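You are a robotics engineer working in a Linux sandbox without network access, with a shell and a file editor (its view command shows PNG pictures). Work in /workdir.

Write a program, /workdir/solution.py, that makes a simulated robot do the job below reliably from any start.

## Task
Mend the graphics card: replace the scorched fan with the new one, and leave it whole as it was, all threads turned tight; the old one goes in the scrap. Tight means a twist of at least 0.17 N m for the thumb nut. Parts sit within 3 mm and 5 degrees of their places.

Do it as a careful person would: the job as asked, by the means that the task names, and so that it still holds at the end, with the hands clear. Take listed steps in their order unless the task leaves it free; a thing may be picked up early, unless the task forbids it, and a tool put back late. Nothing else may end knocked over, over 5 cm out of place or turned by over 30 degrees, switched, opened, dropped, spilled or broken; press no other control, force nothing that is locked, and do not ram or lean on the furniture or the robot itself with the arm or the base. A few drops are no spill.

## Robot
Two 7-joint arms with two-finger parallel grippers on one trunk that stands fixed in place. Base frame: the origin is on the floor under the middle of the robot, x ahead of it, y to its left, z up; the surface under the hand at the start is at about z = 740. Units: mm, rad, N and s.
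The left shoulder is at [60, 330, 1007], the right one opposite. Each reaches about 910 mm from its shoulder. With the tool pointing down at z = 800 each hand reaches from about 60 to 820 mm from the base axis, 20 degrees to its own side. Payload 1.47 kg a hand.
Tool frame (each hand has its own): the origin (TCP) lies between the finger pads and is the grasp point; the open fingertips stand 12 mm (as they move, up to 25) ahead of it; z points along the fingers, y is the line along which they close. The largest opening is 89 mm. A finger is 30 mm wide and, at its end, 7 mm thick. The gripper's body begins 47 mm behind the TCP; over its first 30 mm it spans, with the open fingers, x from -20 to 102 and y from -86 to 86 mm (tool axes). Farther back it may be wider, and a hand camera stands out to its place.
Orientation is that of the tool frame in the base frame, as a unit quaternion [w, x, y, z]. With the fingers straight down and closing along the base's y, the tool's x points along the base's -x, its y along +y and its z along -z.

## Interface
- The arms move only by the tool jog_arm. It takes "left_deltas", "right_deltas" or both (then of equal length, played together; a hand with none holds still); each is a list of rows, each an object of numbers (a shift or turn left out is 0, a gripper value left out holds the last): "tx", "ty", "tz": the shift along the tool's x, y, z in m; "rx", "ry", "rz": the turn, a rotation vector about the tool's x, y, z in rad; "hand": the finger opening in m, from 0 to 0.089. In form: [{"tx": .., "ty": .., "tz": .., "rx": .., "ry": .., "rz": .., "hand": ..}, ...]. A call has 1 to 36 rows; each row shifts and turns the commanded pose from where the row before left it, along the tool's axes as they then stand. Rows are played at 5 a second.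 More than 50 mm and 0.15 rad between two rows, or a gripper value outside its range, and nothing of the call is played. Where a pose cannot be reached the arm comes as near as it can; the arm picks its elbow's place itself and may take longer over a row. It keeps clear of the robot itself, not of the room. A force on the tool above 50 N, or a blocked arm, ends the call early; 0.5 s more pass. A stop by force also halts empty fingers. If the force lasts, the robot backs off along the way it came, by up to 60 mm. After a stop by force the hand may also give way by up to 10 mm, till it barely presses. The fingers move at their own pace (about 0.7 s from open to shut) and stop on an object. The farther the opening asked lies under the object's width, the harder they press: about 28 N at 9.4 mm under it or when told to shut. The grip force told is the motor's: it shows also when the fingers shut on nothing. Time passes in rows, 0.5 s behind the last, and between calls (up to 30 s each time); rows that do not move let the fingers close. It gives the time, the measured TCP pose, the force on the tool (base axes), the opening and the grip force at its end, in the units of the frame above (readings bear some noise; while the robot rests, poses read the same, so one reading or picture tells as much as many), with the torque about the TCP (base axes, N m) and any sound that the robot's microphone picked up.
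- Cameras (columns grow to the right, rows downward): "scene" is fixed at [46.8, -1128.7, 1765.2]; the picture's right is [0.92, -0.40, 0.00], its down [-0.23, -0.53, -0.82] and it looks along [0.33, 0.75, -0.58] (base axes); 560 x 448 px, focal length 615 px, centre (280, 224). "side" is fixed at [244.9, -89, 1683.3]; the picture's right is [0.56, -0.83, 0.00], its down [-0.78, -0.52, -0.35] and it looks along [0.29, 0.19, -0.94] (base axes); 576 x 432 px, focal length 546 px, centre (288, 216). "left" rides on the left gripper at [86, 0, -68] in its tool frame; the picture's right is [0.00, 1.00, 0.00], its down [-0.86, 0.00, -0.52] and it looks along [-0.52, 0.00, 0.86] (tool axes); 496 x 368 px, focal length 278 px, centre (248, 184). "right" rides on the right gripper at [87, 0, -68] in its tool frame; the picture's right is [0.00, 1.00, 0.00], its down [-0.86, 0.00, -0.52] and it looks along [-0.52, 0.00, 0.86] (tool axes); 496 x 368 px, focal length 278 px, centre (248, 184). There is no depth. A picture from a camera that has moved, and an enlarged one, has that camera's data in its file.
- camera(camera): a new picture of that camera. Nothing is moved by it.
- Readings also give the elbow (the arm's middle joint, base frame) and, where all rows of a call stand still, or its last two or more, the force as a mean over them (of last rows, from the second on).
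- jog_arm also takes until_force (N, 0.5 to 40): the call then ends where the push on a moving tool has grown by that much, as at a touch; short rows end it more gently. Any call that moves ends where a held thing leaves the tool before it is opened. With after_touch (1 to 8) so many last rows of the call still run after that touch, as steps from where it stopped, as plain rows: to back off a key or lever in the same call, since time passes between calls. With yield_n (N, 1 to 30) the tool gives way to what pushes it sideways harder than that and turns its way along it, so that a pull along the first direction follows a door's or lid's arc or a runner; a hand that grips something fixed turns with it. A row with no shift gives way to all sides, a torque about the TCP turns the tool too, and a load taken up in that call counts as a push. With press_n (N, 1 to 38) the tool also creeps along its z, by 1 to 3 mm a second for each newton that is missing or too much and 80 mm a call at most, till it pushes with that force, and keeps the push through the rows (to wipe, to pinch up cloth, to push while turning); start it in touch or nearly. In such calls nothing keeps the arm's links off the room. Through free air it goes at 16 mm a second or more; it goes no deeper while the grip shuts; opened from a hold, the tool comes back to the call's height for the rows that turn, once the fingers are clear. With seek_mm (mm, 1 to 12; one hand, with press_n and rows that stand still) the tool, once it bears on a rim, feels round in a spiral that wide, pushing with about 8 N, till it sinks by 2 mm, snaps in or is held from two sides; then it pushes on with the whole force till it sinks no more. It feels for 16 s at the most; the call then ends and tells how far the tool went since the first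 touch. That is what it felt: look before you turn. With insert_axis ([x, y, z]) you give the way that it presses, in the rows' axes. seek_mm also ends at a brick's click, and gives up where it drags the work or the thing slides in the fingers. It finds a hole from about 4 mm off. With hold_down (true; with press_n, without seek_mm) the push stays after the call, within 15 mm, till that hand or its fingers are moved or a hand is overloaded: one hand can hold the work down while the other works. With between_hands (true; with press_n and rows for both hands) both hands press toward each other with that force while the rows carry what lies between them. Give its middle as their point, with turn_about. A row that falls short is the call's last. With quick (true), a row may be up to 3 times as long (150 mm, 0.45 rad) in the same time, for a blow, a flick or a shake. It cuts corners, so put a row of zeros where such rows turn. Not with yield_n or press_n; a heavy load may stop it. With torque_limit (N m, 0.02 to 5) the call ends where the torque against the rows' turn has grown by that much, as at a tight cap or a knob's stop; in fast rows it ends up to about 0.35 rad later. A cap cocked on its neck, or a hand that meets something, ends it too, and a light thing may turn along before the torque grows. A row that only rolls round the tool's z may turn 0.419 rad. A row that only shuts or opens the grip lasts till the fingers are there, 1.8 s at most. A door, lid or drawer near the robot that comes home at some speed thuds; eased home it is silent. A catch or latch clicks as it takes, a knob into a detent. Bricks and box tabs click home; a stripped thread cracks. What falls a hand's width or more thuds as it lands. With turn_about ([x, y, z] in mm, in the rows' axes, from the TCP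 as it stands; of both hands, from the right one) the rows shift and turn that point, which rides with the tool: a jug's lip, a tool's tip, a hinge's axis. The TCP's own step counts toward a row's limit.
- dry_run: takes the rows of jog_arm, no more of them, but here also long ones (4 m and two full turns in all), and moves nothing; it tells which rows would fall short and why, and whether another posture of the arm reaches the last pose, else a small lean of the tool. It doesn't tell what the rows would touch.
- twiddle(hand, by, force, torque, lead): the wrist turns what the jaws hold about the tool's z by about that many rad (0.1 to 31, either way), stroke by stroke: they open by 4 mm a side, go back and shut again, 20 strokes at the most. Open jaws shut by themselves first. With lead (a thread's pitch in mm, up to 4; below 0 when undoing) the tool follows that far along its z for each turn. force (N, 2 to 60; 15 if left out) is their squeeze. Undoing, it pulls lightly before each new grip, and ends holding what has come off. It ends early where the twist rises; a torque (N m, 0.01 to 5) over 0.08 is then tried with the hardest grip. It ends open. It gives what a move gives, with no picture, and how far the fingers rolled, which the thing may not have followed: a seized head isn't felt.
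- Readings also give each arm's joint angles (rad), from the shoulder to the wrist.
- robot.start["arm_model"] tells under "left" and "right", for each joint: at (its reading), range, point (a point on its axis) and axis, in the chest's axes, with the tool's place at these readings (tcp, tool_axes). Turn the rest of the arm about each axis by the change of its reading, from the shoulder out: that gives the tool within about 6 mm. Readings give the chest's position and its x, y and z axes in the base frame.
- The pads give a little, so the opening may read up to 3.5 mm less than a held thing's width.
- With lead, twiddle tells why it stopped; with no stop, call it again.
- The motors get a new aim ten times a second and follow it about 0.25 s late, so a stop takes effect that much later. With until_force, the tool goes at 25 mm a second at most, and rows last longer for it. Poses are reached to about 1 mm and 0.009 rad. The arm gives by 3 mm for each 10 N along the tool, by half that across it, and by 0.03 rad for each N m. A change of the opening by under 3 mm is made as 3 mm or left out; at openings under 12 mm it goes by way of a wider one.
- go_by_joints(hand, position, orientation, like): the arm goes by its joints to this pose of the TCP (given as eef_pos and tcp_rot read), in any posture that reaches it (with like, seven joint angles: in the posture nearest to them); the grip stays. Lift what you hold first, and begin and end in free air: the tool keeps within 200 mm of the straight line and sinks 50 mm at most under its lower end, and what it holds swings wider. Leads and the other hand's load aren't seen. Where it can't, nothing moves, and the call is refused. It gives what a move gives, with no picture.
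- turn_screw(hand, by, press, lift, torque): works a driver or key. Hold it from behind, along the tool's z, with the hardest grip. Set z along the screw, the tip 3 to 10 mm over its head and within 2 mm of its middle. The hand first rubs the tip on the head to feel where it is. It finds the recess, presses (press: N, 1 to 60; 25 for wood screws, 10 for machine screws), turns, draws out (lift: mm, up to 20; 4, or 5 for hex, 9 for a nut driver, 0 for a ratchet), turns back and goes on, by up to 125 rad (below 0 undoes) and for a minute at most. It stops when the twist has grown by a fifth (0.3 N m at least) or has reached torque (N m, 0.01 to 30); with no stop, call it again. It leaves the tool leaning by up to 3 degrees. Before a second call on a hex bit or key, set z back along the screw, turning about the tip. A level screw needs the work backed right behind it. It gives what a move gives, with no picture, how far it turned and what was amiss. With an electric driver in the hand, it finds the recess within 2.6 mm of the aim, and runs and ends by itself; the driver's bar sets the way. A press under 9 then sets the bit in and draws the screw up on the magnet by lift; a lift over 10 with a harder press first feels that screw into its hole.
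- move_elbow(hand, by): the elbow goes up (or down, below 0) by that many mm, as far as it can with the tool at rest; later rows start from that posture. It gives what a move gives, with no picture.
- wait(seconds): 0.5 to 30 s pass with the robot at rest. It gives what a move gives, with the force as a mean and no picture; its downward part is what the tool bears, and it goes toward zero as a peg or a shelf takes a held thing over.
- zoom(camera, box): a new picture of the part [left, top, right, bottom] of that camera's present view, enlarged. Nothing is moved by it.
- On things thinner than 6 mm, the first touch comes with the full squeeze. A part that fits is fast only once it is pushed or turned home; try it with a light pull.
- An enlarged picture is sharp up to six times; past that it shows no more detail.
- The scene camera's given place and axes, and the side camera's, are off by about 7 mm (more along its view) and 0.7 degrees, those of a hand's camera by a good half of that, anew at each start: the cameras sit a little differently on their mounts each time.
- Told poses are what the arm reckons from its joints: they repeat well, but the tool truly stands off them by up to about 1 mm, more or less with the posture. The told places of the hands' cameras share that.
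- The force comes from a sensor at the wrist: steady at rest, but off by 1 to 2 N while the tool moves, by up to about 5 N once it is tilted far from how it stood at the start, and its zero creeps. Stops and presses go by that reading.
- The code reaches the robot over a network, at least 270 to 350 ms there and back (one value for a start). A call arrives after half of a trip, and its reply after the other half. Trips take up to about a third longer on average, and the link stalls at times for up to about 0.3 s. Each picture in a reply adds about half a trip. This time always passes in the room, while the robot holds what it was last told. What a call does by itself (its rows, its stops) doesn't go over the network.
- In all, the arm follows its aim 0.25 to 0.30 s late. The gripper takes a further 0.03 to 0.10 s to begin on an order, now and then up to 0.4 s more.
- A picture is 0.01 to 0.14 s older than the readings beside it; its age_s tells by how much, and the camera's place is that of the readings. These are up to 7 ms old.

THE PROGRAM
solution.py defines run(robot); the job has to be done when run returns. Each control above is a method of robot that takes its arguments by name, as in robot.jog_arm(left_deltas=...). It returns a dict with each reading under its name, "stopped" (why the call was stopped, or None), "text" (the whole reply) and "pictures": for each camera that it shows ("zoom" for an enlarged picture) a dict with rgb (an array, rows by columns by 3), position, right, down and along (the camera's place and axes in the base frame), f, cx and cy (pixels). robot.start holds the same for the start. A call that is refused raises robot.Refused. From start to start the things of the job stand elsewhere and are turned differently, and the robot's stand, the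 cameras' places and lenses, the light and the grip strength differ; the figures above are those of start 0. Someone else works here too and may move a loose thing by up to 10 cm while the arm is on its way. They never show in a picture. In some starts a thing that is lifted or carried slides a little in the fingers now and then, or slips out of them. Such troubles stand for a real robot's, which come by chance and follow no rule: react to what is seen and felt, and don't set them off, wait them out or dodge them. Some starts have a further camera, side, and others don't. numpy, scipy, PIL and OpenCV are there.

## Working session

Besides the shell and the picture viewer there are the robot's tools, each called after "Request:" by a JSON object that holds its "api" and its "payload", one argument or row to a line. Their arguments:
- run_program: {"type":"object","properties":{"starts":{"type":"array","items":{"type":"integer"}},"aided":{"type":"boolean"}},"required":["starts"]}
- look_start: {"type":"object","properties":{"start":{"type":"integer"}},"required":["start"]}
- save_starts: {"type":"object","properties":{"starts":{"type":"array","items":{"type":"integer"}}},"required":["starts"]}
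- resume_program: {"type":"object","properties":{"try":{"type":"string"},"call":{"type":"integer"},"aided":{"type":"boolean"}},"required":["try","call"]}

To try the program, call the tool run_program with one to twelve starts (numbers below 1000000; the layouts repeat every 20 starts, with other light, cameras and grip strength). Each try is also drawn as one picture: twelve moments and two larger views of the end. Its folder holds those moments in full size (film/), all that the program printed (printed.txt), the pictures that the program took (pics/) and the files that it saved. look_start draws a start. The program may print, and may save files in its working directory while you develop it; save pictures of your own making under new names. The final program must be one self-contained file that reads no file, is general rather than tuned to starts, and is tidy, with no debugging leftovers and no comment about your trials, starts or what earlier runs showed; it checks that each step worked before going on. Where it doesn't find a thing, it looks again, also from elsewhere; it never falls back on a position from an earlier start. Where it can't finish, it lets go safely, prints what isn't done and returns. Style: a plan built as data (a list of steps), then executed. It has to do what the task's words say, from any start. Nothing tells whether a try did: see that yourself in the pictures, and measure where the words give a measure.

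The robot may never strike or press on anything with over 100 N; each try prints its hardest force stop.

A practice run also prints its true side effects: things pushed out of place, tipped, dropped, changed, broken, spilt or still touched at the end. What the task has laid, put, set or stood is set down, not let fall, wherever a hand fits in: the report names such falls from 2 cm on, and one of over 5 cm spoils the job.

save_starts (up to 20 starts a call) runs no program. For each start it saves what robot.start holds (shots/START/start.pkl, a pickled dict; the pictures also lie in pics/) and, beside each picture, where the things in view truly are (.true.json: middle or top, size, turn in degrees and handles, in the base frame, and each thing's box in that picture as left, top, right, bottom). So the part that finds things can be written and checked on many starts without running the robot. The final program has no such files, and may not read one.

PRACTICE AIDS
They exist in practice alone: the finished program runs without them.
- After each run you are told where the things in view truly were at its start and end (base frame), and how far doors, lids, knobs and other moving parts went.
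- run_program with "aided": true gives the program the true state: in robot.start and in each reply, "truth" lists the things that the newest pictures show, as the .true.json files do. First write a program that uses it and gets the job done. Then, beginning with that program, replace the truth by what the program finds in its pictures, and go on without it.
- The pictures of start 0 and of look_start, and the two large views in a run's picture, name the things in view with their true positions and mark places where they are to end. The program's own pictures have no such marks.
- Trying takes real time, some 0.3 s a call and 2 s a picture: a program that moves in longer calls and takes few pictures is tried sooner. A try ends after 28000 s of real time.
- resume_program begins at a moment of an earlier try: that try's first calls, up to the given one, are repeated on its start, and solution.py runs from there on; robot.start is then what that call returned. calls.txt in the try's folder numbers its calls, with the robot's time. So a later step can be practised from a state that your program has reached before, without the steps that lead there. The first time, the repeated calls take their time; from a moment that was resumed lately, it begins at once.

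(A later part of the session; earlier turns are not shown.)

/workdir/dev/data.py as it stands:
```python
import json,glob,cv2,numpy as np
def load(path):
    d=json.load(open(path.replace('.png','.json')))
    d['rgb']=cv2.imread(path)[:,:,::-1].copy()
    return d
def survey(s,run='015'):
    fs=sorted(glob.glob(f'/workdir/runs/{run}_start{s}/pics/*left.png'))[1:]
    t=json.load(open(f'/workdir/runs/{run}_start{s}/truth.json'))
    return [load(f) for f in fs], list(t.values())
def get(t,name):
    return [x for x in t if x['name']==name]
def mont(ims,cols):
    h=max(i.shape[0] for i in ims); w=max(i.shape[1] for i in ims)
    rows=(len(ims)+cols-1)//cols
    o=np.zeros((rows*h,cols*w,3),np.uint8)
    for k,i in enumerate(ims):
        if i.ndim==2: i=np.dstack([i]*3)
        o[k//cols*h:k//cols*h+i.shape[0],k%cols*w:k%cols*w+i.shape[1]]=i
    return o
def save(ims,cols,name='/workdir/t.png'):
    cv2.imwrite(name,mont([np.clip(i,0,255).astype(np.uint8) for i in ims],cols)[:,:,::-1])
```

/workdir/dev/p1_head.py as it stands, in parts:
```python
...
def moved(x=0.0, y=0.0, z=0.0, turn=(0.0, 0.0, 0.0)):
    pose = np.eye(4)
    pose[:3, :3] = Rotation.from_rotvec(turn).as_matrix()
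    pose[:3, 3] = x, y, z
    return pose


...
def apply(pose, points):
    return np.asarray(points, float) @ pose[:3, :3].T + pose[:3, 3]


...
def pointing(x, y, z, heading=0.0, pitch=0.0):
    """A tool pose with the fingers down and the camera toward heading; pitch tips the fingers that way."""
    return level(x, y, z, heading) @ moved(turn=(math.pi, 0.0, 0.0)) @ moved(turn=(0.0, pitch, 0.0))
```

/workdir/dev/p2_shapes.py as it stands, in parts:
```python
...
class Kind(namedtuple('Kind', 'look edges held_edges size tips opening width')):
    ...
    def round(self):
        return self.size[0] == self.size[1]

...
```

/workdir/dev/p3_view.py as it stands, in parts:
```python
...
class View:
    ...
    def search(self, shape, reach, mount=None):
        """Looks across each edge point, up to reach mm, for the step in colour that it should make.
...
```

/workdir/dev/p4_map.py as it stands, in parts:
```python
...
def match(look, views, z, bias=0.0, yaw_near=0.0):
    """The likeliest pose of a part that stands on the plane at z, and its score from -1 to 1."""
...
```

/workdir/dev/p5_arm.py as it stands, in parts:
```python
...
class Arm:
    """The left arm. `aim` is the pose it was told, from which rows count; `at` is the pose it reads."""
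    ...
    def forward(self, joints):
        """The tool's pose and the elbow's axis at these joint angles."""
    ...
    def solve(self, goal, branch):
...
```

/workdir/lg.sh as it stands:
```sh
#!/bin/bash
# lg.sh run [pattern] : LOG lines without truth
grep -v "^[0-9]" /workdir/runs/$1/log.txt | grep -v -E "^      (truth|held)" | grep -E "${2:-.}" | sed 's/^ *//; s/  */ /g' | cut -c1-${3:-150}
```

```bash
cd /workdir/dev; ls ../shots | tr '\n' ' '; cat > t2.py <<'E'
from dd import *
import pickle
class R: pass
for s in range(20):
    r=R(); r.start=pickle.load(open(f'/workdir/shots/{s}/start.pkl','rb'))
    a=Arm(r)
    def house(q):
        chain=moved(*a.chest); out=[]
        for i,(point, axis, change) in enumerate(zip(a.model['point'], a.model['axis'], q - a.model['at'])):
            if i==3: e=apply(chain,point); ax=chain[:3,:3]@axis
            joint = moved(turn=axis * change); joint[:3, 3] = point - joint[:3, :3] @ point; chain = chain @ joint
        return e,ax
    br=1 if a.joints[1]>0 else -1
    q1=a.solve(pointing(520,260,1060,0,.5),br); q2=a.solve(pointing(490,-10,1060,0,.5),1)
    def mx(p,q): 
        v=[house(p+t*(q-p)) for t in np.linspace(0,1,21)]
        return [round(e[1]+130*ax[1]) for e,ax in v][::4]
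    print(s,a.joints.round(2),br,np.round(a.shoulder),mx(a.joints,q1),mx(q1,q2))
print(q1,q2)
E
python3 t2.py
```

```text
0 1 10 11 12 13 14 15 16 17 18 19 2 3 4 5 6 7 8 9 0 [ 0.31 -0.52 -0.08  2.22 -0.04  1.44 -2.89] -1 [  60.  330. 1007.] [490, 461, 426, 387, 347, 310] [310, 427, 468, 426, 347, 302]
1 [-1.06 -0.64  0.73  2.09  0.41  1.56  2.7 ] -1 [  60.  330. 1007.] [294, 298, 301, 304, 307, 310] [310, 427, 468, 426, 347, 302]
2 [-1.53 -0.48  1.22  1.98  0.46  1.36  2.69] -1 [  60.  330. 1007.] [319, 310, 304, 302, 304, 310] [310, 427, 468, 426, 347, 302]
3 [ 0.33 -0.48 -0.08  2.26 -0.04  1.37 -2.87] -1 [  60.  330. 1007.] [488, 461, 428, 390, 349, 310] [310, 427, 468, 426, 347, 302]
4 [-1.   -0.44  0.82  2.    0.31  1.45  2.87] -1 [  60.  330. 1007.] [353, 344, 334, 326, 317, 310] [310, 427, 468, 427, 347, 302]
5 [-0.8  -0.75  0.63  2.16  0.41  1.62  2.84] -1 [  60.  330. 1007.] [300, 302, 304, 306, 308, 310] [310, 427, 468, 427, 347, 302]
6 [-1.09 -0.37  0.88  2.17  0.3   1.22  2.79] -1 [  60.  330. 1007.] [366, 353, 340, 329, 318, 309] [309, 427, 468, 426, 347, 302]
7 [ 0.91 -0.42 -0.7   2.2  -0.28  1.28 -2.8 ] -1 [  60.  330. 1007.] [537, 519, 483, 432, 371, 310] [310, 427, 468, 426, 347, 302]
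8 [ 0.35 -0.48 -0.09  2.21 -0.04  1.41 -2.86] -1 [  60.  330. 1007.] [491, 464, 430, 391, 350, 310] [310, 427, 468, 427, 347, 302]
9 [-0.85 -0.5   0.63  2.08  0.29  1.48  2.84] -1 [  60.  330. 1007.] [352, 344, 336, 328, 319, 310] [310, 427, 468, 427, 347, 302]
10 [ 0.88 -0.48 -0.56  2.12 -0.25  1.44 -2.74] -1 [  60.  330. 1007.] [539, 517, 478, 426, 367, 310] [310, 427, 468, 426, 347, 302]
11 [-1.49 -0.51  1.18  1.99  0.48  1.39  2.68] -1 [  60.  330. 1007.] [309, 303, 300, 300, 303, 310] [310, 427, 468, 426, 347, 302]
12 [-0.59 -0.25  0.43  2.13  0.11  1.24  2.93] -1 [  60.  330. 1007.] [425, 406, 384, 361, 336, 310] [310, 427, 468, 426, 347, 302]
13 [ 0.14 -0.52  0.04  2.24  0.02  1.42 -2.96] -1 [  60.  330. 1007.] [470, 442, 410, 377, 342, 310] [310, 427, 468, 427, 347, 302]
14 [ 0.46 -0.41 -0.13  2.22 -0.06  1.33 -2.79] -1 [  60.  330. 1007.] [490, 469, 438, 399, 355, 310] [310, 427, 468, 426, 347, 302]
15 [-1.17 -0.22  0.83  1.94  0.17  1.35  2.75] -1 [  60.  330. 1007.] [408, 386, 364, 344, 326, 310] [310, 427, 468, 427, 347, 302]
16 [-1.22 -0.34  0.8   2.2   0.26  1.2   2.59] -1 [  60.  330. 1007.] [372, 357, 343, 330, 319, 310] [310, 427, 468, 426, 347, 302]
17 [-0.99 -0.62  0.78  2.26  0.43  1.37  2.74] -1 [  60.  330. 1007.] [307, 307, 308, 308, 309, 309] [309, 427, 467, 426, 347, 302]
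18 [ 0.57 -0.26 -0.38  2.14 -0.1   1.24 -2.9 ] -1 [  60.  330. 1007.] [488, 478, 454, 415, 365, 310] [310, 427, 468, 426, 347, 302]
19 [-1.13 -0.66  0.9   2.16  0.5   1.45  2.73] -1 [  60.  330. 1007.] [281, 286, 292, 298, 303, 309] [309, 427, 468, 426, 347, 302]
[-0.83 -0.64  0.85  2.32  0.63  0.83 -0.3 ] [ 2.33  0.48 -1.75  1.97  0.23  0.85  0.54]
```

```bash
cd /workdir/dev; cat > t2.py <<'E'
from dd import *
import pickle
class R: pass
def house(a,q):
    chain=moved(*a.chest)
    for i,(point, axis, change) in enumerate(zip(a.model['point'], a.model['axis'], q - a.model['at'])):
        if i==3: e=apply(chain,point); ax=chain[:3,:3]@axis
        joint = moved(turn=axis * change); joint[:3, 3] = point - joint[:3, :3] @ point; chain = chain @ joint
    return e[1]+130*ax[1]
def path(a,p,q):
    qs=[p+t*(q-p) for t in np.linspace(0,1,21)]
    P=np.array([a.forward(x)[0][:3,3] for x in qs])
    return round(max(house(a,x) for x in qs)), P.min(0).round(), P.max(0).round()
r=R(); r.start=pickle.load(open(f'/workdir/shots/19/start.pkl','rb'))
a=Arm(r); print(a.model['range'].round(2).tolist())
for xy in [(490,-10),(400,-10),(330,-10),(330,50),(400,-80),(300,-60)]:
    g=pointing(*xy,1060,0,.5)
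    q1=a.solve(g,-1); q2=a.solve(g,1); q3=a.solve(pointing(490,-10,1060,0,.5),1)
    print(xy,q1.round(2),q2.round(2),np.linalg.norm(a.forward(q1)[0][:3,3]-g[:3,3]).round(1),'\n    ',path(a,a.joints,q1),path(a,q1,q2),path(a,q1,q3))
E
python3 t2.py; grep -o "wall.*" ../runs/*/log.txt | head -3
```

```text
[[-3.05, 3.05], [-2.02, 2.06], [-3.05, 3.05], [-0.05, 3.16], [-3.05, 3.05], [-1.66, 3.11], [-3.05, 3.05]]
(490, -10) [-0.81 -0.48  1.39  1.97  0.23  0.85  0.54] [ 2.33  0.48 -1.75  1.97  0.23  0.85  0.54] 0.0 
     (304, array([ 435.,  -10., 1036.]), array([ 506.,  309., 1060.])) (422, array([479., -11., 951.]), array([ 504.,    7., 1136.])) (422, array([479., -11., 951.]), array([ 504.,    7., 1136.]))
(400, -10) [-0.3  -0.55  1.05  2.16  0.16  0.9   0.69] [ 2.84  0.55 -2.1   2.16  0.16  0.9   0.69] 0.0 
     (339, array([ 400.,  -10., 1038.]), array([ 455.,  309., 1060.])) (429, array([393., -16., 891.]), array([ 414.,   10., 1086.])) (430, array([399., -12., 943.]), array([ 494.,    4., 1100.]))
(330, -10) [ 0.01 -0.62  0.88  2.26  0.11  0.97  0.83] [ 3.    0.75 -2.17  2.25  0.29  1.    0.69] 0.0 
     (373, array([ 330.,  -10., 1038.]), array([ 437.,  309., 1060.])) (432, array([308., -22., 839.]), array([ 354.,   29., 1066.])) (440, array([330., -23., 938.]), array([ 490.,   -0., 1087.]))
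(330, 50) [ 0.11 -0.76  0.71  2.42  0.16  0.97  0.69] [ 3.    0.94 -2.29  2.4   0.44  1.04  0.46] 0.0 
     (406, array([ 330.,   50., 1038.]), array([ 435.,  309., 1060.])) (464, array([280.,  27., 798.]), array([ 357.,  113., 1060.])) (472, array([330., -10., 933.]), array([ 490.,   50., 1080.]))
(400, -80) [-0.58 -0.48  1.39  1.95  0.11  0.94  0.82] [ 2.56  0.48 -1.75  1.95  0.11  0.94  0.82] 0.0 
     (306, array([ 400.,  -80., 1037.]), array([ 470.,  309., 1060.])) (402, array([391., -80., 951.]), array([ 416.,  -66., 1131.])) (410, array([399., -80., 951.]), array([ 494.,   -6., 1131.]))
(300, -60) [-0.03 -0.55  1.03  2.14  0.06  1.01  0.98] [ 3.    0.66 -2.05  2.14  0.21  1.03  0.87] 0.0 
     (350, array([ 300.,  -60., 1038.]), array([ 438.,  309., 1060.])) (408, array([293., -65., 871.]), array([ 324.,  -33., 1077.])) (418, array([300., -60., 942.]), array([ 490.,   -8., 1095.]))
```

```bash
cd /workdir; awk '/STEP fit the new fan/{p=1} p' runs/027_start31/log.txt | grep -v "^      truth" | sed 's/  */ /g; s/ house=[0-9]*//; s/jog_arm/jog/; s/go_by_joints 0 {}/fly/; s/camera 0 {}.*/cam/' | cut -c1-150 | sed -n '8,118p'
```

```text
164 477.2 jog 2 {} p=[497.1, 356.2, 776.1] h=9.1 w=32.8 f=[-0.4, -0.1, -0.4] 
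165 477.2 cam
 [165 477s] measure new fan [497.07 355.92 739.7 ] 0.0 d [-0.09 0.04 0. ] 0.93 130
 [165 477s] hold new fan [-1.00e-02 4.20e-01 3.64e+01] 32.8
166 479.9 jog 7 {} p=[497.2, 355.9, 843.0] h=8.9 w=32.8 f=[-0.4, 0.0, -0.8] 
 held new fan off [ 0. -1.4 -0.1] tilt 0 yaw -134
167 481.7 fly p=[434.9, 207.0, 846.2] h=-11.8 w=32.8 f=[0.1, 0.1, -1.4] 
 held new fan off [ 0.1 -1.1 0.1] tilt 0 yaw -134
168 481.7 cam
 held new fan off [ 1.2 -0.4 0.1] tilt 0 yaw -134
 [168 482s] in hand new fan flat [ 0.51 0.78 36.39] 0.63 0.7 98
 [168 482s] in hand new fan loose [ 0.25 0.83 36.8 ] [0.1 0.1 0. ] 0.68 97
 [168 482s] measure card [484.47 149.11 739.7 ] -86.77 d [-0.01 -0.48 0. ] 0.71 120
 [168 482s] measure stub [481.35 196.49 767.7 ] -86.77 d [-0.48 0.45 0. ] 0.37 25
 [168 482s] SETBACK the stub is not where it was
169 483.3 jog 1 {} p=[435.4, 206.7, 846.2] h=-11.8 w=32.8 f=[-0.2, 0.0, -0.9] 
 held new fan off [ 0.1 -0.9 0.1] tilt 0 yaw -134
170 485.3 fly p=[320.8, 313.7, 842.8] h=3.1 w=32.8 f=[-0.3, 0.0, -1.0] 
 held new fan off [-0.3 -0.9 -0.3] tilt 0 yaw -134
171 485.3 cam
 held new fan off [-0.3 -0.9 -0.3] tilt 0 yaw -134
 [171 485s] park new fan [376. 316.] 0.0
172 487.2 fly p=[375.6, 317.1, 843.2] h=3.2 w=32.8 f=[-0.5, 0.2, -0.9] 
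 held new fan off [ 0. -1.5 0.1] tilt 0 yaw -134
173 489.0 jog 5 {} p=[375.0, 317.0, 795.9] h=3.3 w=32.8 f=[-0.4, 0.2, -0.8] 
 held new fan off [-0.4 -0.6 -0.2] tilt 0 yaw -134
174 493.0 jog 17 {'until_force': 2.5} p=[375.6, 316.8, 776.4] h=3.3 w=32.8 f=[-0.6, -0.2, -0.1] stopped in row 16 (left hand): the force on the tool c
 held new fan off [-0. -0.8 -0.7] tilt 0 yaw -134
 [174 493s] set down new fan True 0.3
175 494.4 jog 2 {} p=[374.8, 317.4, 776.3] h=3.3 w=43.5 f=[-0.5, 0.0, -0.6] 
176 496.4 jog 6 {} p=[375.2, 317.3, 836.7] h=3.2 w=43.5 f=[-0.3, 0.0, -0.7] 
177 498.0 jog 2 {} p=[375.3, 317.3, 836.5] h=3.2 w=0.0 f=[-0.5, 0.1, -0.7] 
178 500.1 fly p=[489.6, -10.0, 1059.9] h=-0.2 w=0.0 f=[-0.4, -0.1, -1.0] 
179 500.1 cam
180 502.4 fly p=[620.2, 140.5, 1059.9] h=0.1 w=0.0 f=[-0.4, -0.1, -0.7] 
181 502.4 cam
182 504.9 fly p=[519.9, 260.9, 1059.3] h=-0.0 w=0.0 f=[-0.6, 0.1, -0.9] 
183 504.9 cam
 [183 505s] spot card [484. 156.] -88 0.95
 [183 505s] spot tray [440. -56.] 12 0.94
 [183 505s] spot near nut [374. 152.] -138 0.96
 [183 505s] spot far nut [544. 0.] -143 0.67
 [183 505s] spot shroud [632. 148.] -92 1.0
 [183 505s] spot new fan [376. 318.] -6 0.95
184 509.7 jog 2 {} p=[520.1, 260.6, 1059.5] h=-0.2 w=44.1 f=[-0.6, -0.1, -0.9] 
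185 512.1 fly p=[346.8, 315.8, 846.0] h=3.4 w=44.1 f=[-0.4, 0.0, -1.0] 
186 512.1 cam
 [186 512s] measure new fan [375.55 316.57 739.7 ] -5.74 d [-0.45 -1.43 0. ] 0.95 200
187 514.4 jog 5 {} p=[376.3, 316.2, 800.1] h=3.6 w=44.1 f=[-0.5, 0.1, -0.7] 
188 517.2 jog 6 {'until_force': 4} p=[375.4, 316.7, 775.8] h=3.6 w=44.1 f=[-0.7, 0.1, -0.8] 
189 518.6 jog 2 {} p=[375.5, 316.6, 775.9] h=3.6 w=32.8 f=[-0.9, 0.2, -0.7] 
190 518.6 cam
 [190 519s] measure new fan [375.46 315.94 739.7 ] -5.74 d [-0.08 -0.63 0. ] 0.94 130
 [190 519s] hold new fan [-0.08 0.59 36.2 ] 32.8
191 521.3 jog 7 {} p=[374.9, 316.5, 842.7] h=3.6 w=32.8 f=[-0.6, 0.1, -1.1] 
 held new fan off [ 0.2 -1.2 -0.2] tilt 0 yaw -135
192 523.0 fly p=[435.0, 212.7, 846.2] h=-11.3 w=32.8 f=[-0.7, 0.3, -1.1] 
 held new fan off [ 1. -1.1 -0.7] tilt 0 yaw -135
193 523.0 cam
 held new fan off [ 0. -1. 0.3] tilt 0 yaw -134
 [193 523s] in hand new fan flat [ 0.28 -0.04 36.2 ] 0.72 0.71 99
 [193 523s] in hand new fan loose [-0.05 0.04 36.69] [ 0.1 0.2 -0. ] 0.72 101
 [193 523s] measure card [484.36 149.26 739.7 ] -86.4 d [ 0.36 -6.74 0. ] 0.81 130
 [193 523s] measure stub [481.43 196.46 767.7 ] -86.4 d [0.01 0.29 0. ] 0.63 42
194 525.5 jog 5 {} p=[481.2, 196.9, 845.6] h=-11.7 w=32.8 f=[-0.7, 0.1, -1.0] 
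 held new fan off [-0.4 -0.1 -0.3] tilt 0 yaw -134
195 527.3 jog 5 {} p=[481.2, 197.1, 815.9] h=-11.7 w=32.8 f=[-0.6, 0.2, -1.0] 
 held new fan off [ 0.4 -1. -0. ] tilt 0 yaw -134
196 531.7 jog 19 {'until_force': 2.5} p=[481.5, 197.4, 804.2] h=-11.7 w=32.8 f=[-0.9, 0.1, -0.6] stopped in row 18 (left hand): the force on the tool 
 held new fan off [ 0.1 -0.7 -0.7] tilt 0 yaw -134
 [196 532s] probe new fan (0, 0) True 0.3 [0.33 0.86] [-0.9, 0.1, -0.6]
197 533.1 jog 2 {} p=[481.5, 197.3, 804.2] h=-11.7 w=43.5 f=[-0.7, 0.2, -0.8] 
198 534.7 jog 4 {} p=[480.8, 197.2, 835.6] h=-11.7 w=43.5 f=[-0.7, 0.4, -0.9] 
199 536.1 fly p=[456.7, 195.3, 864.4] h=3.6 w=43.5 f=[-0.6, 0.1, -0.5] 
200 536.1 cam
 [200 536s] measure card [484.36 149.78 739.7 ] -86.82 d [-0. 0.52 0. ] 0.91 326
 [200 536s] measure new fan [481.57 196.92 767.14] -86.81 d [-0.18 0.21 -0.56] 0.88 158
 [200 536s] seat new fan [-0.22 -0.17 -0.56] 0.46
 [200 536s] STEP put the shroud back
201 538.4 jog 2 {} p=[456.2, 195.4, 864.0] h=3.4 w=31.6 f=[-0.4, 0.2, -0.7] 
202 540.5 fly p=[602.4, 148.8, 857.2] h=-1.7 w=31.6 f=[-0.5, 0.2, -0.8] 
203 540.5 cam
 [203 540s] measure shroud [631.77 147.6 739.7 ] -90.12 d [-0.23 -0.4 0. ] 0.97 115
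204 542.8 jog 5 {} p=[631.8, 147.3, 811.8] h=-0.2 w=31.6 f=[-0.7, 0.0, -0.8] 
205 544.8 jog 6 {'until_force': 4} p=[632.0, 148.2, 787.8] h=-0.2 w=31.6 f=[-0.7, 0.1, -0.8] 
206 546.2 jog 2 {} p=[631.9, 148.0, 787.9] h=-0.2 w=13.3 f=[-0.8, 0.3, -0.4] 
207 546.2 cam
 [207 546s] measure shroud [632.04 147.77 739.7 ] -90.08 d [0.27 0.17 0. ] 0.98 84
 [207 546s] hold shroud [ 0.24 0.32 48.2 ] 13.3
208 549.0 jog 7 {} p=[632.1, 148.7, 854.8] h=-0.2 w=0.0 f=[-0.8, 0.1, -0.9] stopped in row 7 (left hand): the held thing left the tool; the commanded 
 held shroud off [ 1.9 2.8 65.6] tilt 1 yaw -96
 [208 549s] SETBACK the arm did not get there: stopped in row 7 (left hand): the held thing left the tool; the commanded pose is now the measured one
209 550.0 jog 1 {} p=[632.1, 148.6, 854.6] h=-0.2 w=0.0 f=[-0.7, 0.1, -0.9] 
 held shroud off [ 0.9 2.7 66.4] tilt 0 yaw -96
210 551.5 jog 2 {} p=[632.0, 148.6, 854.6] h=-0.2 w=6.1 f=[-0.7, 0.1, -0.9] 
211 552.9 jog 2 {} p=[632.0, 148.6, 854.6] h=-0.2 w=0.0 f=[-0.7, 0.1, -0.8] 
212 555.5 fly p=[489.9, -9.4, 1059.4] h=-0.1 w=0.0 f=[-0.5, 0.1, -0.9] 
213 555.5 cam
214 558.4 fly p=[619.8, 139.7, 1059.7] h=-0.0 w=0.0 f=[-0.5, 0.2, -0.8] 
215 558.4 cam
216 560.7 fly p=[519.3, 259.2, 1059.4] h=-0.0 w=0.0 f=[-0.7, 0.3, -0.8] 
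217 560.7 cam
 [217 561s] spot card [484. 156.] -88 0.98
 [217 561s] spot tray [440. -56.] 12 0.94
 [217 561s] spot near nut [374. 152.] -138 0.97
 [217 561s] spot far nut [544. 0.] -143 0.66
 [217 561s] spot shroud [632. 148.] -96 1.0
218 565.5 jog 2 {} p=[519.5, 259.3, 1059.1] h=-0.1 w=31.9 f=[-0.5, 0.4, -1.0] 
219 568.3 fly p=[602.0, 150.5, 857.5] h=-5.6 w=31.9 f=[-0.6, 0.3, -0.7] 
220 568.3 cam
 [220 568s] measure shroud [633.33 145.53 739.7 ] -96.1 d [ 1.33 -2.47 0. ] 0.97 116
```

```bash
cd /workdir; cat > lv.sh <<'E'
#!/bin/bash
# lv.sh run from to [width]: calls and logs between two call numbers
awk -v a=$2 -v b=$3 '/^[0-9]/{n=$1} n>=a&&n<=b' /workdir/runs/$1/log.txt | grep -v "^      truth" | sed 's/  */ /g; s/ house=[0-9]*//; s/jog_arm/jog/; s/go_by_joints 0 {}/fly/; s/camera 0 {}.*/cam/; s/(left hand): the //; s/until_force/uf/' | cut -c1-${4:-140}
E
chmod +x lv.sh; ./lv.sh 027_start31 221 262 | grep -v -E "spot (card|tray|near|far)| fly | cam$"; cat runs/027_start31/printed.txt | head -20
```

```text
221 571.4 jog 5 {} p=[634.2, 146.2, 812.4] h=-6.0 w=31.9 f=[-0.5, 0.6, -0.8] 
222 573.6 jog 7 {'uf': 4} p=[633.5, 145.3, 788.3] h=-6.0 w=31.9 f=[-0.7, 0.3, -0.6] 
223 575.0 jog 2 {} p=[633.4, 145.3, 788.3] h=-6.0 w=0.0 f=[-0.7, 0.2, -0.6] 
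 [223 575s] SETBACK the shroud is not in the fingers
224 576.0 jog 1 {} p=[633.4, 145.3, 788.3] h=-6.0 w=0.0 f=[-0.7, 0.3, -0.6] 
225 577.5 jog 2 {} p=[633.5, 145.3, 788.3] h=-6.0 w=6.1 f=[-0.7, 0.2, -0.8] 
226 579.4 jog 5 {} p=[633.5, 146.2, 836.6] h=-6.0 w=6.1 f=[-0.7, 0.1, -0.9] 
227 580.9 jog 2 {} p=[633.4, 146.1, 836.4] h=-6.1 w=0.0 f=[-0.8, 0.1, -0.8] 
 [233 590s] spot shroud [646. 74.] -100 1.0
234 594.0 jog 2 {} p=[520.2, 260.2, 1060.1] h=-0.2 w=31.9 f=[-0.6, -0.1, -0.9] 
 [236 597s] measure shroud [646.87 72.18 739.7 ] -98.09 d [ 0.87 -1.82 0. ] 0.99 118
237 599.1 jog 5 {} p=[646.9, 72.6, 811.4] h=-7.9 w=31.9 f=[-0.5, 0.2, -0.9] 
238 601.2 jog 6 {'uf': 4} p=[646.4, 72.1, 787.7] h=-7.9 w=31.9 f=[-0.6, -0.1, -0.8] 
239 602.8 jog 2 {} p=[646.5, 72.2, 787.8] h=-7.9 w=13.3 f=[-0.9, -0.1, -0.8] 
 [240 603s] measure shroud [647.07 71.74 739.7 ] -97.97 d [ 0.2 -0.44 0. ] 0.95 82
 [240 603s] hold shroud [ 0.53 0.38 48.1 ] 13.3
241 605.5 jog 7 {} p=[647.1, 72.3, 854.8] h=-7.9 w=12.8 f=[-0.8, 0.1, -1.9] 
 held shroud off [ 0.2 -1.1 -0.3] tilt 0 yaw -90
 held shroud off [-0.8 -1.2 5.7] tilt 0 yaw -90
 held shroud off [-0.8 -1.2 5.7] tilt 0 yaw -90
 [243 608s] in hand shroud flat [ 5.24 2.84 48.11] 5.31 0.37 32
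 [243 608s] in hand shroud loose [ 0.31 0.42 53.97] [-0.3 0.3 -0.2] 0.92 86
 [243 608s] measure card [484.35 149.82 739.7 ] -86.98 d [ 0.35 -6.18 0. ] 0.81 160
244 610.3 jog 5 {} p=[483.3, 150.4, 863.3] h=3.1 w=12.8 f=[-0.7, 0.2, -1.7] 
 held shroud off [ 0.1 -1.2 -0.7] tilt 0 yaw -90
245 612.1 jog 5 {} p=[483.5, 150.8, 839.3] h=3.1 w=12.8 f=[-0.5, 0.2, -1.6] 
 held shroud off [-0.2 -0.7 3.3] tilt 0 yaw -90
246 612.8 jog 23 {'uf': 2.5} p=[483.7, 150.4, 838.9] h=3.1 w=0.0 f=[-0.7, 0.0, -0.8] stopped in row 1 held thing left the tool; the commande
 held shroud off [ 0.5 -0.2 18.9] tilt 0 yaw -88
 [246 613s] probe shroud (0, 0) True 19.24 [ 0.05 -0.11] [-0.7, 0.0, -0.8]
 [246 613s] SETBACK the shroud is not in the fingers
247 613.8 jog 1 {} p=[483.7, 150.4, 839.0] h=3.1 w=0.0 f=[-0.5, 0.1, -0.9] 
 held shroud off [ 0.5 -0.2 19. ] tilt 0 yaw -88
248 615.2 jog 2 {} p=[483.7, 150.4, 839.0] h=3.1 w=6.1 f=[-0.6, 0.0, -0.8] 
249 616.6 jog 2 {} p=[483.7, 150.4, 839.0] h=3.1 w=0.0 f=[-0.6, 0.0, -0.9] 
 [255 623s] spot shroud [482. 154.] -84 0.89
256 627.4 jog 2 {} p=[519.7, 260.1, 1059.7] h=0.0 w=31.9 f=[-0.3, -0.2, -1.1] 
 [258 629s] measure shroud [490.19 153.8 739.7 ] -85.24 d [ 8.19 -0.2 0. ] 0.33 43
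 [258 629s] SETBACK the shroud is not where it was
259 630.6 jog 1 {} p=[448.8, 150.9, 861.7] h=6.4 w=31.9 f=[-0.5, 0.1, -1.1] 
260 632.0 jog 2 {} p=[448.8, 150.9, 861.7] h=6.2 w=38.0 f=[-0.5, 0.0, -1.0] 
While trying to fit the new fan: the stub is not where it was.
While trying to put the shroud back: the arm did not get there: stopped in row 7 (left hand): the held thing left the tool; the commanded pose is now the measured one.
While trying to put the shroud back: the shroud is not in the fingers.
While trying to put the shroud back: the shroud is not in the fingers.
While trying to put the shroud back: the shroud is not where it was.
Not done: put the shroud back; screw the near thumb nut tight; screw the far thumb nut tight; see that the scorched fan still lies in the scrap; take the hand away.
```

```bash
cd /workdir/dev; python3 dd.py 027_start31 3 1 168 193 207 220 224 256
```

```text
Traceback (most recent call last):
  File "/workdir/dev/dd.py", line 36, in <module>
    im=draw(V[n],[(f['shape'],f['result'][0]) for f in F if f['n']==[n]],sc)
            ~^^^
KeyError: 224
```

```bash
cd /workdir; cat > sl.py <<'E'
import re,sys,glob,numpy as np
for r in sorted(glob.glob(f'/workdir/runs/{sys.argv[1]}*')):
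    last=None; n=0; out=[]
    for l in open(r+'/log.txt'):
        if l[0].isdigit(): n=int(l.split()[0]); w=re.search(r' w=(\S+)',l).group(1)
        m=re.match(r'\s+held (.*) off \[(.*)\] tilt (\S+) yaw (\S+)',l)
        if m:
            v=np.array(m.group(2).split(),float); t=float(m.group(3))
            if last and last[0]==m.group(1) and n-last[3]<=1:
                if np.linalg.norm(v-last[1])>2.2 or abs(t-last[2])>2: out.append(f'   {n} {m.group(1)} {last[1]}->{v} tilt {t} w {w}')
            elif np.linalg.norm(v)>2.5 or t>2: out.append(f'   {n} {m.group(1)} first {v} tilt {t} w {w}')
            last=(m.group(1),v,t,n)
        if 'SETBACK' in l: out.append('   '+l.strip()[:110])
    print(r.split('/')[-1]); print('\n'.join(out))
E
python3 sl.py 027 | grep -v "^$" | head -90
```

```text
027_start30
   199 near nut first [0.8 0.6 3.4] tilt 3.0 w 22.5
   203 near nut [1.6 0.7 4. ]->[-0.1  0.6  0.5] tilt 3.0 w 22.5
027_start31
   132 shroud [-0.3 -1.1 -0.6]->[-0.5 -1.   3.4] tilt 0.0 w 12.8
   [168 482s] SETBACK the stub is not where it was
   208 shroud first [ 1.9  2.8 65.6] tilt 1.0 w 0.0
   [208 549s] SETBACK the arm did not get there: stopped in row 7 (left hand): the held thing left the tool; the 
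   [223 575s] SETBACK the shroud is not in the fingers
   242 shroud [ 0.2 -1.1 -0.3]->[-0.8 -1.2  5.7] tilt 0.0 w 12.8
   244 shroud [-0.8 -1.2  5.7]->[ 0.1 -1.2 -0.7] tilt 0.0 w 12.8
   245 shroud [ 0.1 -1.2 -0.7]->[-0.2 -0.7  3.3] tilt 0.0 w 12.8
   246 shroud [-0.2 -0.7  3.3]->[ 0.5 -0.2 18.9] tilt 0.0 w 0.0
   [246 613s] SETBACK the shroud is not in the fingers
   [258 629s] SETBACK the shroud is not where it was
027_start32
   67 near nut first [-2.5 -0.9 -0.7] tilt 0.0 w 22.3
   132 shroud [ 1.2 -0.2  0.2]->[1.3 0.  2.8] tilt 0.0 w 12.8
   267 far nut [ 0.9  0.1 -0.7]->[ 0.2  0.4 -2.9] tilt 0.0 w 22.1
   270 far nut [ 0.2  0.4 -1.9]->[-1.4 -0.1  1.8] tilt 0.0 w 22.1
   [304 825s] SETBACK the far nut does not go on
027_start33
   67 near nut first [-2.4  0.3 -0.9] tilt 1.0 w 22.4
027_start34
027_start35
   67 near nut first [-2.7 -0.8  0.3] tilt 0.0 w 22.0
   113 far nut first [-2.7 -0.5  1.4] tilt 0.0 w 22.0
027_start36
   113 far nut first [-2.3  0.4 -1.1] tilt 0.0 w 22.1
   [150 455s] SETBACK the tray is not where it was
   174 old fan first [ 3.  -0.7 -0.5] tilt 0.0 w 32.8
   [190 520s] SETBACK the new fan is not in the fingers
   [286 678s] SETBACK the near nut does not go on
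027_start37
027_start38
   [198 549s] SETBACK the near nut is not where it was
   [211 569s] SETBACK the near nut is not where it was
027_start39
   [6 14s] SETBACK the arm was stopped: stopped (left hand): the arm was blocked; the commanded pose is now the m
   [31 52s] SETBACK the card is not where it was
   [49 81s] SETBACK the card is not where it was
   [67 109s] SETBACK the card is not where it was
   [85 138s] SETBACK the card is not where it was
027_start41
   187 shroud [-0.7  0.  -0.2]->[-0.4  0.6  3.4] tilt 0.0 w 12.8
027_start42
   67 near nut first [-2.6 -1.9  0.1] tilt 0.0 w 22.0
   132 shroud [-0.6 -0.2  0.3]->[-0.6 -1.   6.4] tilt 0.0 w 12.7
   [164 492s] SETBACK the new fan is not in the fingers
   [211 571s] SETBACK the near nut is not where it was
   301 far nut [ 0.1 -1.3 -2.4]->[-1.8  0.   1.1] tilt 0.0 w 22.0
   [335 876s] SETBACK the far nut does not go on
```

```bash
cd /workdir; ./lv.sh 027_start32 262 275 120 | grep -v " cam$"; ./lg.sh 027_start32 "probe far" 100 | head -12; echo; ./lv.sh 027_start36 243 252 120 | grep -v " cam$"; ./lg.sh 027_start36 "probe near" 100 | head -12;
```

```text
262 764.4 jog 5 {} p=[606.9, -11.3, 794.1] h=-26.3 w=31.9 f=[-0.1, 0.1, -0.9] 
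263 766.4 jog 6 {'uf': 4} p=[606.6, -11.8, 770.3] h=-26.3 w=31.9 f=[-0.2, 0.1, -1.0] 
264 768.2 jog 2 {} p=[606.9, -11.8, 770.6] h=-26.3 w=22.1 f=[-0.2, 0.1, -1.1] 
 [265 768s] measure far nut [606.45 -11.69 740.1 ] -140.06 d [-0.66 0.14 0. ] 1.0 13
 [265 768s] hold far nut [-0.47 0.04 30.5 ] 22.1
266 771.0 jog 7 {} p=[606.7, -11.6, 837.8] h=-26.3 w=22.1 f=[-0.4, 0.2, -1.4] 
 held far nut off [ 0.9 0.1 -0.7] tilt 0 yaw 22
267 772.7 fly p=[572.0, 128.5, 845.6] h=23.9 w=22.1 f=[-0.3, -0.3, -0.9] 
 held far nut off [ 0.2 0.4 -2.9] tilt 0 yaw 22
 held far nut off [ 0.2 0.4 -2.9] tilt 0 yaw 22
269 772.7 zoom 0 {} p=[572.0, 128.5, 845.6] h=23.9 w=22.1 f=[-0.3, -0.3, -0.9] 
 held far nut off [ 0.2 0.4 -1.9] tilt 0 yaw 22
 [269 773s] in hand far nut flat [-3.03 0.63 30.49] 2.62 0.83 67
 [269 773s] in hand far nut loose [ 1.31 0.64 26.84] [1.5 0.4 0. ] 1.0 80
 [269 773s] measure card [565.11 143.38 740.1 ] -89.78 d [ 0.12 -0.17 0. ] 0.96 92
270 772.7 zoom 0 {} p=[572.0, 128.5, 845.6] h=23.9 w=22.1 f=[-0.3, -0.3, -0.9] 
 held far nut off [-1.4 -0.1 1.8] tilt 0 yaw 22
 [270 773s] measure stud [607.64 143.32 786.1 ] 23.9 d [ 0.53 -0.22 0. ] 1.0 85
271 776.0 jog 4 {} p=[605.8, 143.5, 844.4] h=23.7 w=22.1 f=[-0.3, 0.0, -1.3] 
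 held far nut off [-1.6 -0.5 0.6] tilt 1 yaw 22
272 777.6 jog 3 {} p=[606.7, 143.4, 829.6] h=23.8 w=22.1 f=[-0.3, 0.0, -1.1] 
 held far nut off [-1.4 -0.5 0.8] tilt 1 yaw 22
273 780.2 jog 24 {'uf': 2.5} p=[606.7, 143.1, 826.8] h=23.8 w=22.1 f=[0.0, 0.0, -0.5] stopped in row 9 force on the tool
 held far nut off [-1.3 -0.8 1. ] tilt 1 yaw 22
 [273 780s] probe far nut (0, 0) True 9.23 [-0.13 -0.49] [0.0, 0.0, -0.5]
274 781.4 jog 1 {} p=[606.7, 143.2, 828.9] h=23.8 w=22.1 f=[-0.4, 0.0, -1.2] 
 held far nut off [-1.3 -0.7 1.1] tilt 1 yaw 22
275 782.4 jog 1 {} p=[606.7, 143.2, 828.8] h=23.8 w=22.1 f=[-0.2, 0.1, -1.2] 
 held far nut off [-1.3 -0.7 1. ] tilt 1 yaw 22
[273 780s] probe far nut (0, 0) True 9.23 [-0.13 -0.49] [0.0, 0.0, -0.5]
[276 784s] probe far nut (1, 0) True 9.23 [-0.16 -0.31] [-0.2, 0.1, -1.0]
[279 789s] probe far nut (-1, 0) True 9.13 [-0.9 -0.17] [0.0, -0.1, -0.6]
[282 793s] probe far nut (0, 1) True 9.23 [-0.31 -0.22] [-0.2, -0.1, -0.6]
[285 798s] probe far nut (0, -1) True 9.33 [-0.56 -0.26] [0.0, 0.0, -0.5]
[288 802s] probe far nut (1, 1) True 8.93 [-0.94 -0.64] [-0.2, 0.0, -0.9]
[291 806s] probe far nut (-1, -1) True 9.23 [-1.13 -0.63] [-0.2, 0.0, -0.6]
[294 811s] probe far nut (1, -1) True 9.23 [-1.29 -0.28] [0.0, 0.1, -0.6]
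[297 815s] probe far nut (-1, 1) True 9.03 [-1.08 -0.5 ] [0.0, -0.1, -0.6]
[300 820s] probe far nut (2, 0) True 9.43 [-1.6 -0.74] [-0.2, -0.1, -0.7]
[303 824s] probe far nut (-2, 0) True 9.33 [-0.77 -0.74] [-0.2, -0.1, -0.5]
[337 880s] probe far nut (0, 0) True -0.2 [-0.23 0.45] [-0.5, -0.3, -0.4]

 [243 608s] measure near nut [542.97 141.12 739.6 ] -129.25 d [ 0.97 -0.88 0. ] 1.0 33
244 610.2 jog 5 {} p=[543.3, 140.8, 793.2] h=-15.6 w=32.0 f=[0.7, -0.8, -0.5] 
245 612.2 jog 6 {'uf': 4} p=[542.8, 141.7, 769.7] h=-15.6 w=32.0 f=[0.6, -0.3, -0.3] 
246 613.7 jog 2 {} p=[542.7, 141.6, 769.8] h=-15.6 w=22.4 f=[0.5, -0.3, -0.4] 
 [247 614s] measure near nut [542.3 142. 739.6] -129.25 d [-0.67 0.88 0. ] 1.0 13
 [247 614s] hold near nut [-0.55 -0.21 30.2 ] 22.4
248 616.4 jog 7 {} p=[542.6, 141.7, 837.3] h=-15.6 w=22.4 f=[0.6, -0.9, -0.9] 
 held near nut off [ 2. 0.5 -0.9] tilt 1 yaw 22
249 618.8 fly p=[354.4, 188.6, 843.9] h=20.3 w=22.4 f=[0.5, -0.5, -1.0] 
 held near nut off [ 2.2 0.4 -2.3] tilt 1 yaw 22
 held near nut off [ 2.2 0.4 -2.3] tilt 1 yaw 22
251 618.8 zoom 0 {} p=[354.4, 188.6, 843.9] h=20.3 w=22.4 f=[0.5, -0.5, -1.0] 
 held near nut off [ 1.8 1.3 -2.3] tilt 1 yaw 22
 [251 619s] in hand near nut flat [-0.76 0.74 30.2 ] 0.97 0.63 51
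 [251 619s] in hand near nut loose [-4.68 -1.73 40.88] [20.9 16.9 -0.1] 0.48 40
 [251 619s] measure card [431.79 199.42 739.6 ] -93.17 d [0.11 0.18 0. ] 0.96 65
252 618.8 zoom 0 {} p=[354.4, 188.6, 843.9] h=20.3 w=22.4 f=[0.5, -0.5, -1.0] 
 held near nut off [ 2. 0.4 -2.3] tilt 1 yaw 22
 [252 619s] measure stud [390.74 200.55 785.6 ] 20.54 d [ 0.89 -1.19 0. ] 1.0 85
[255 626s] probe near nut (0, 0) True 6.8 [-0.07 -0.13] [0.7, -0.9, -0.1]
[258 631s] probe near nut (1, 0) True 6.8 [-0.12 0.09] [0.5, -0.7, -0.4]
[261 636s] probe near nut (-1, 0) True 6.5 [-0.03 -0.05] [0.0, -0.8, -0.6]
[264 641s] probe near nut (0, 1) True 6.9 [0.01 0.62] [0.6, -0.8, -0.3]
[267 646s] probe near nut (0, -1) True 6.9 [-0.16 -0.38] [0.4, -0.4, -0.9]
[270 651s] probe near nut (1, 1) True 6.9 [0.16 0.14] [0.5, -0.4, -0.8]
[273 656s] probe near nut (-1, -1) True 6.2 [-0.01 -0.2 ] [0.1, -0.6, -0.3]
[276 662s] probe near nut (1, -1) True 7.0 [-0.1 0.54] [0.2, -0.8, -0.5]
[279 667s] probe near nut (-1, 1) True 6.9 [0.06 0. ] [0.5, -0.7, -0.6]
[282 672s] probe near nut (2, 0) True 6.9 [-0.07 0.51] [0.6, -1.1, -0.4]
[285 677s] probe near nut (-2, 0) True 6.1 [-0.18 0.03] [0.5, -1.2, -0.7]
[317 726s] probe near nut (0, 0) True 6.8 [-0.36 0.01] [0.2, -0.5, -1.0]
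```

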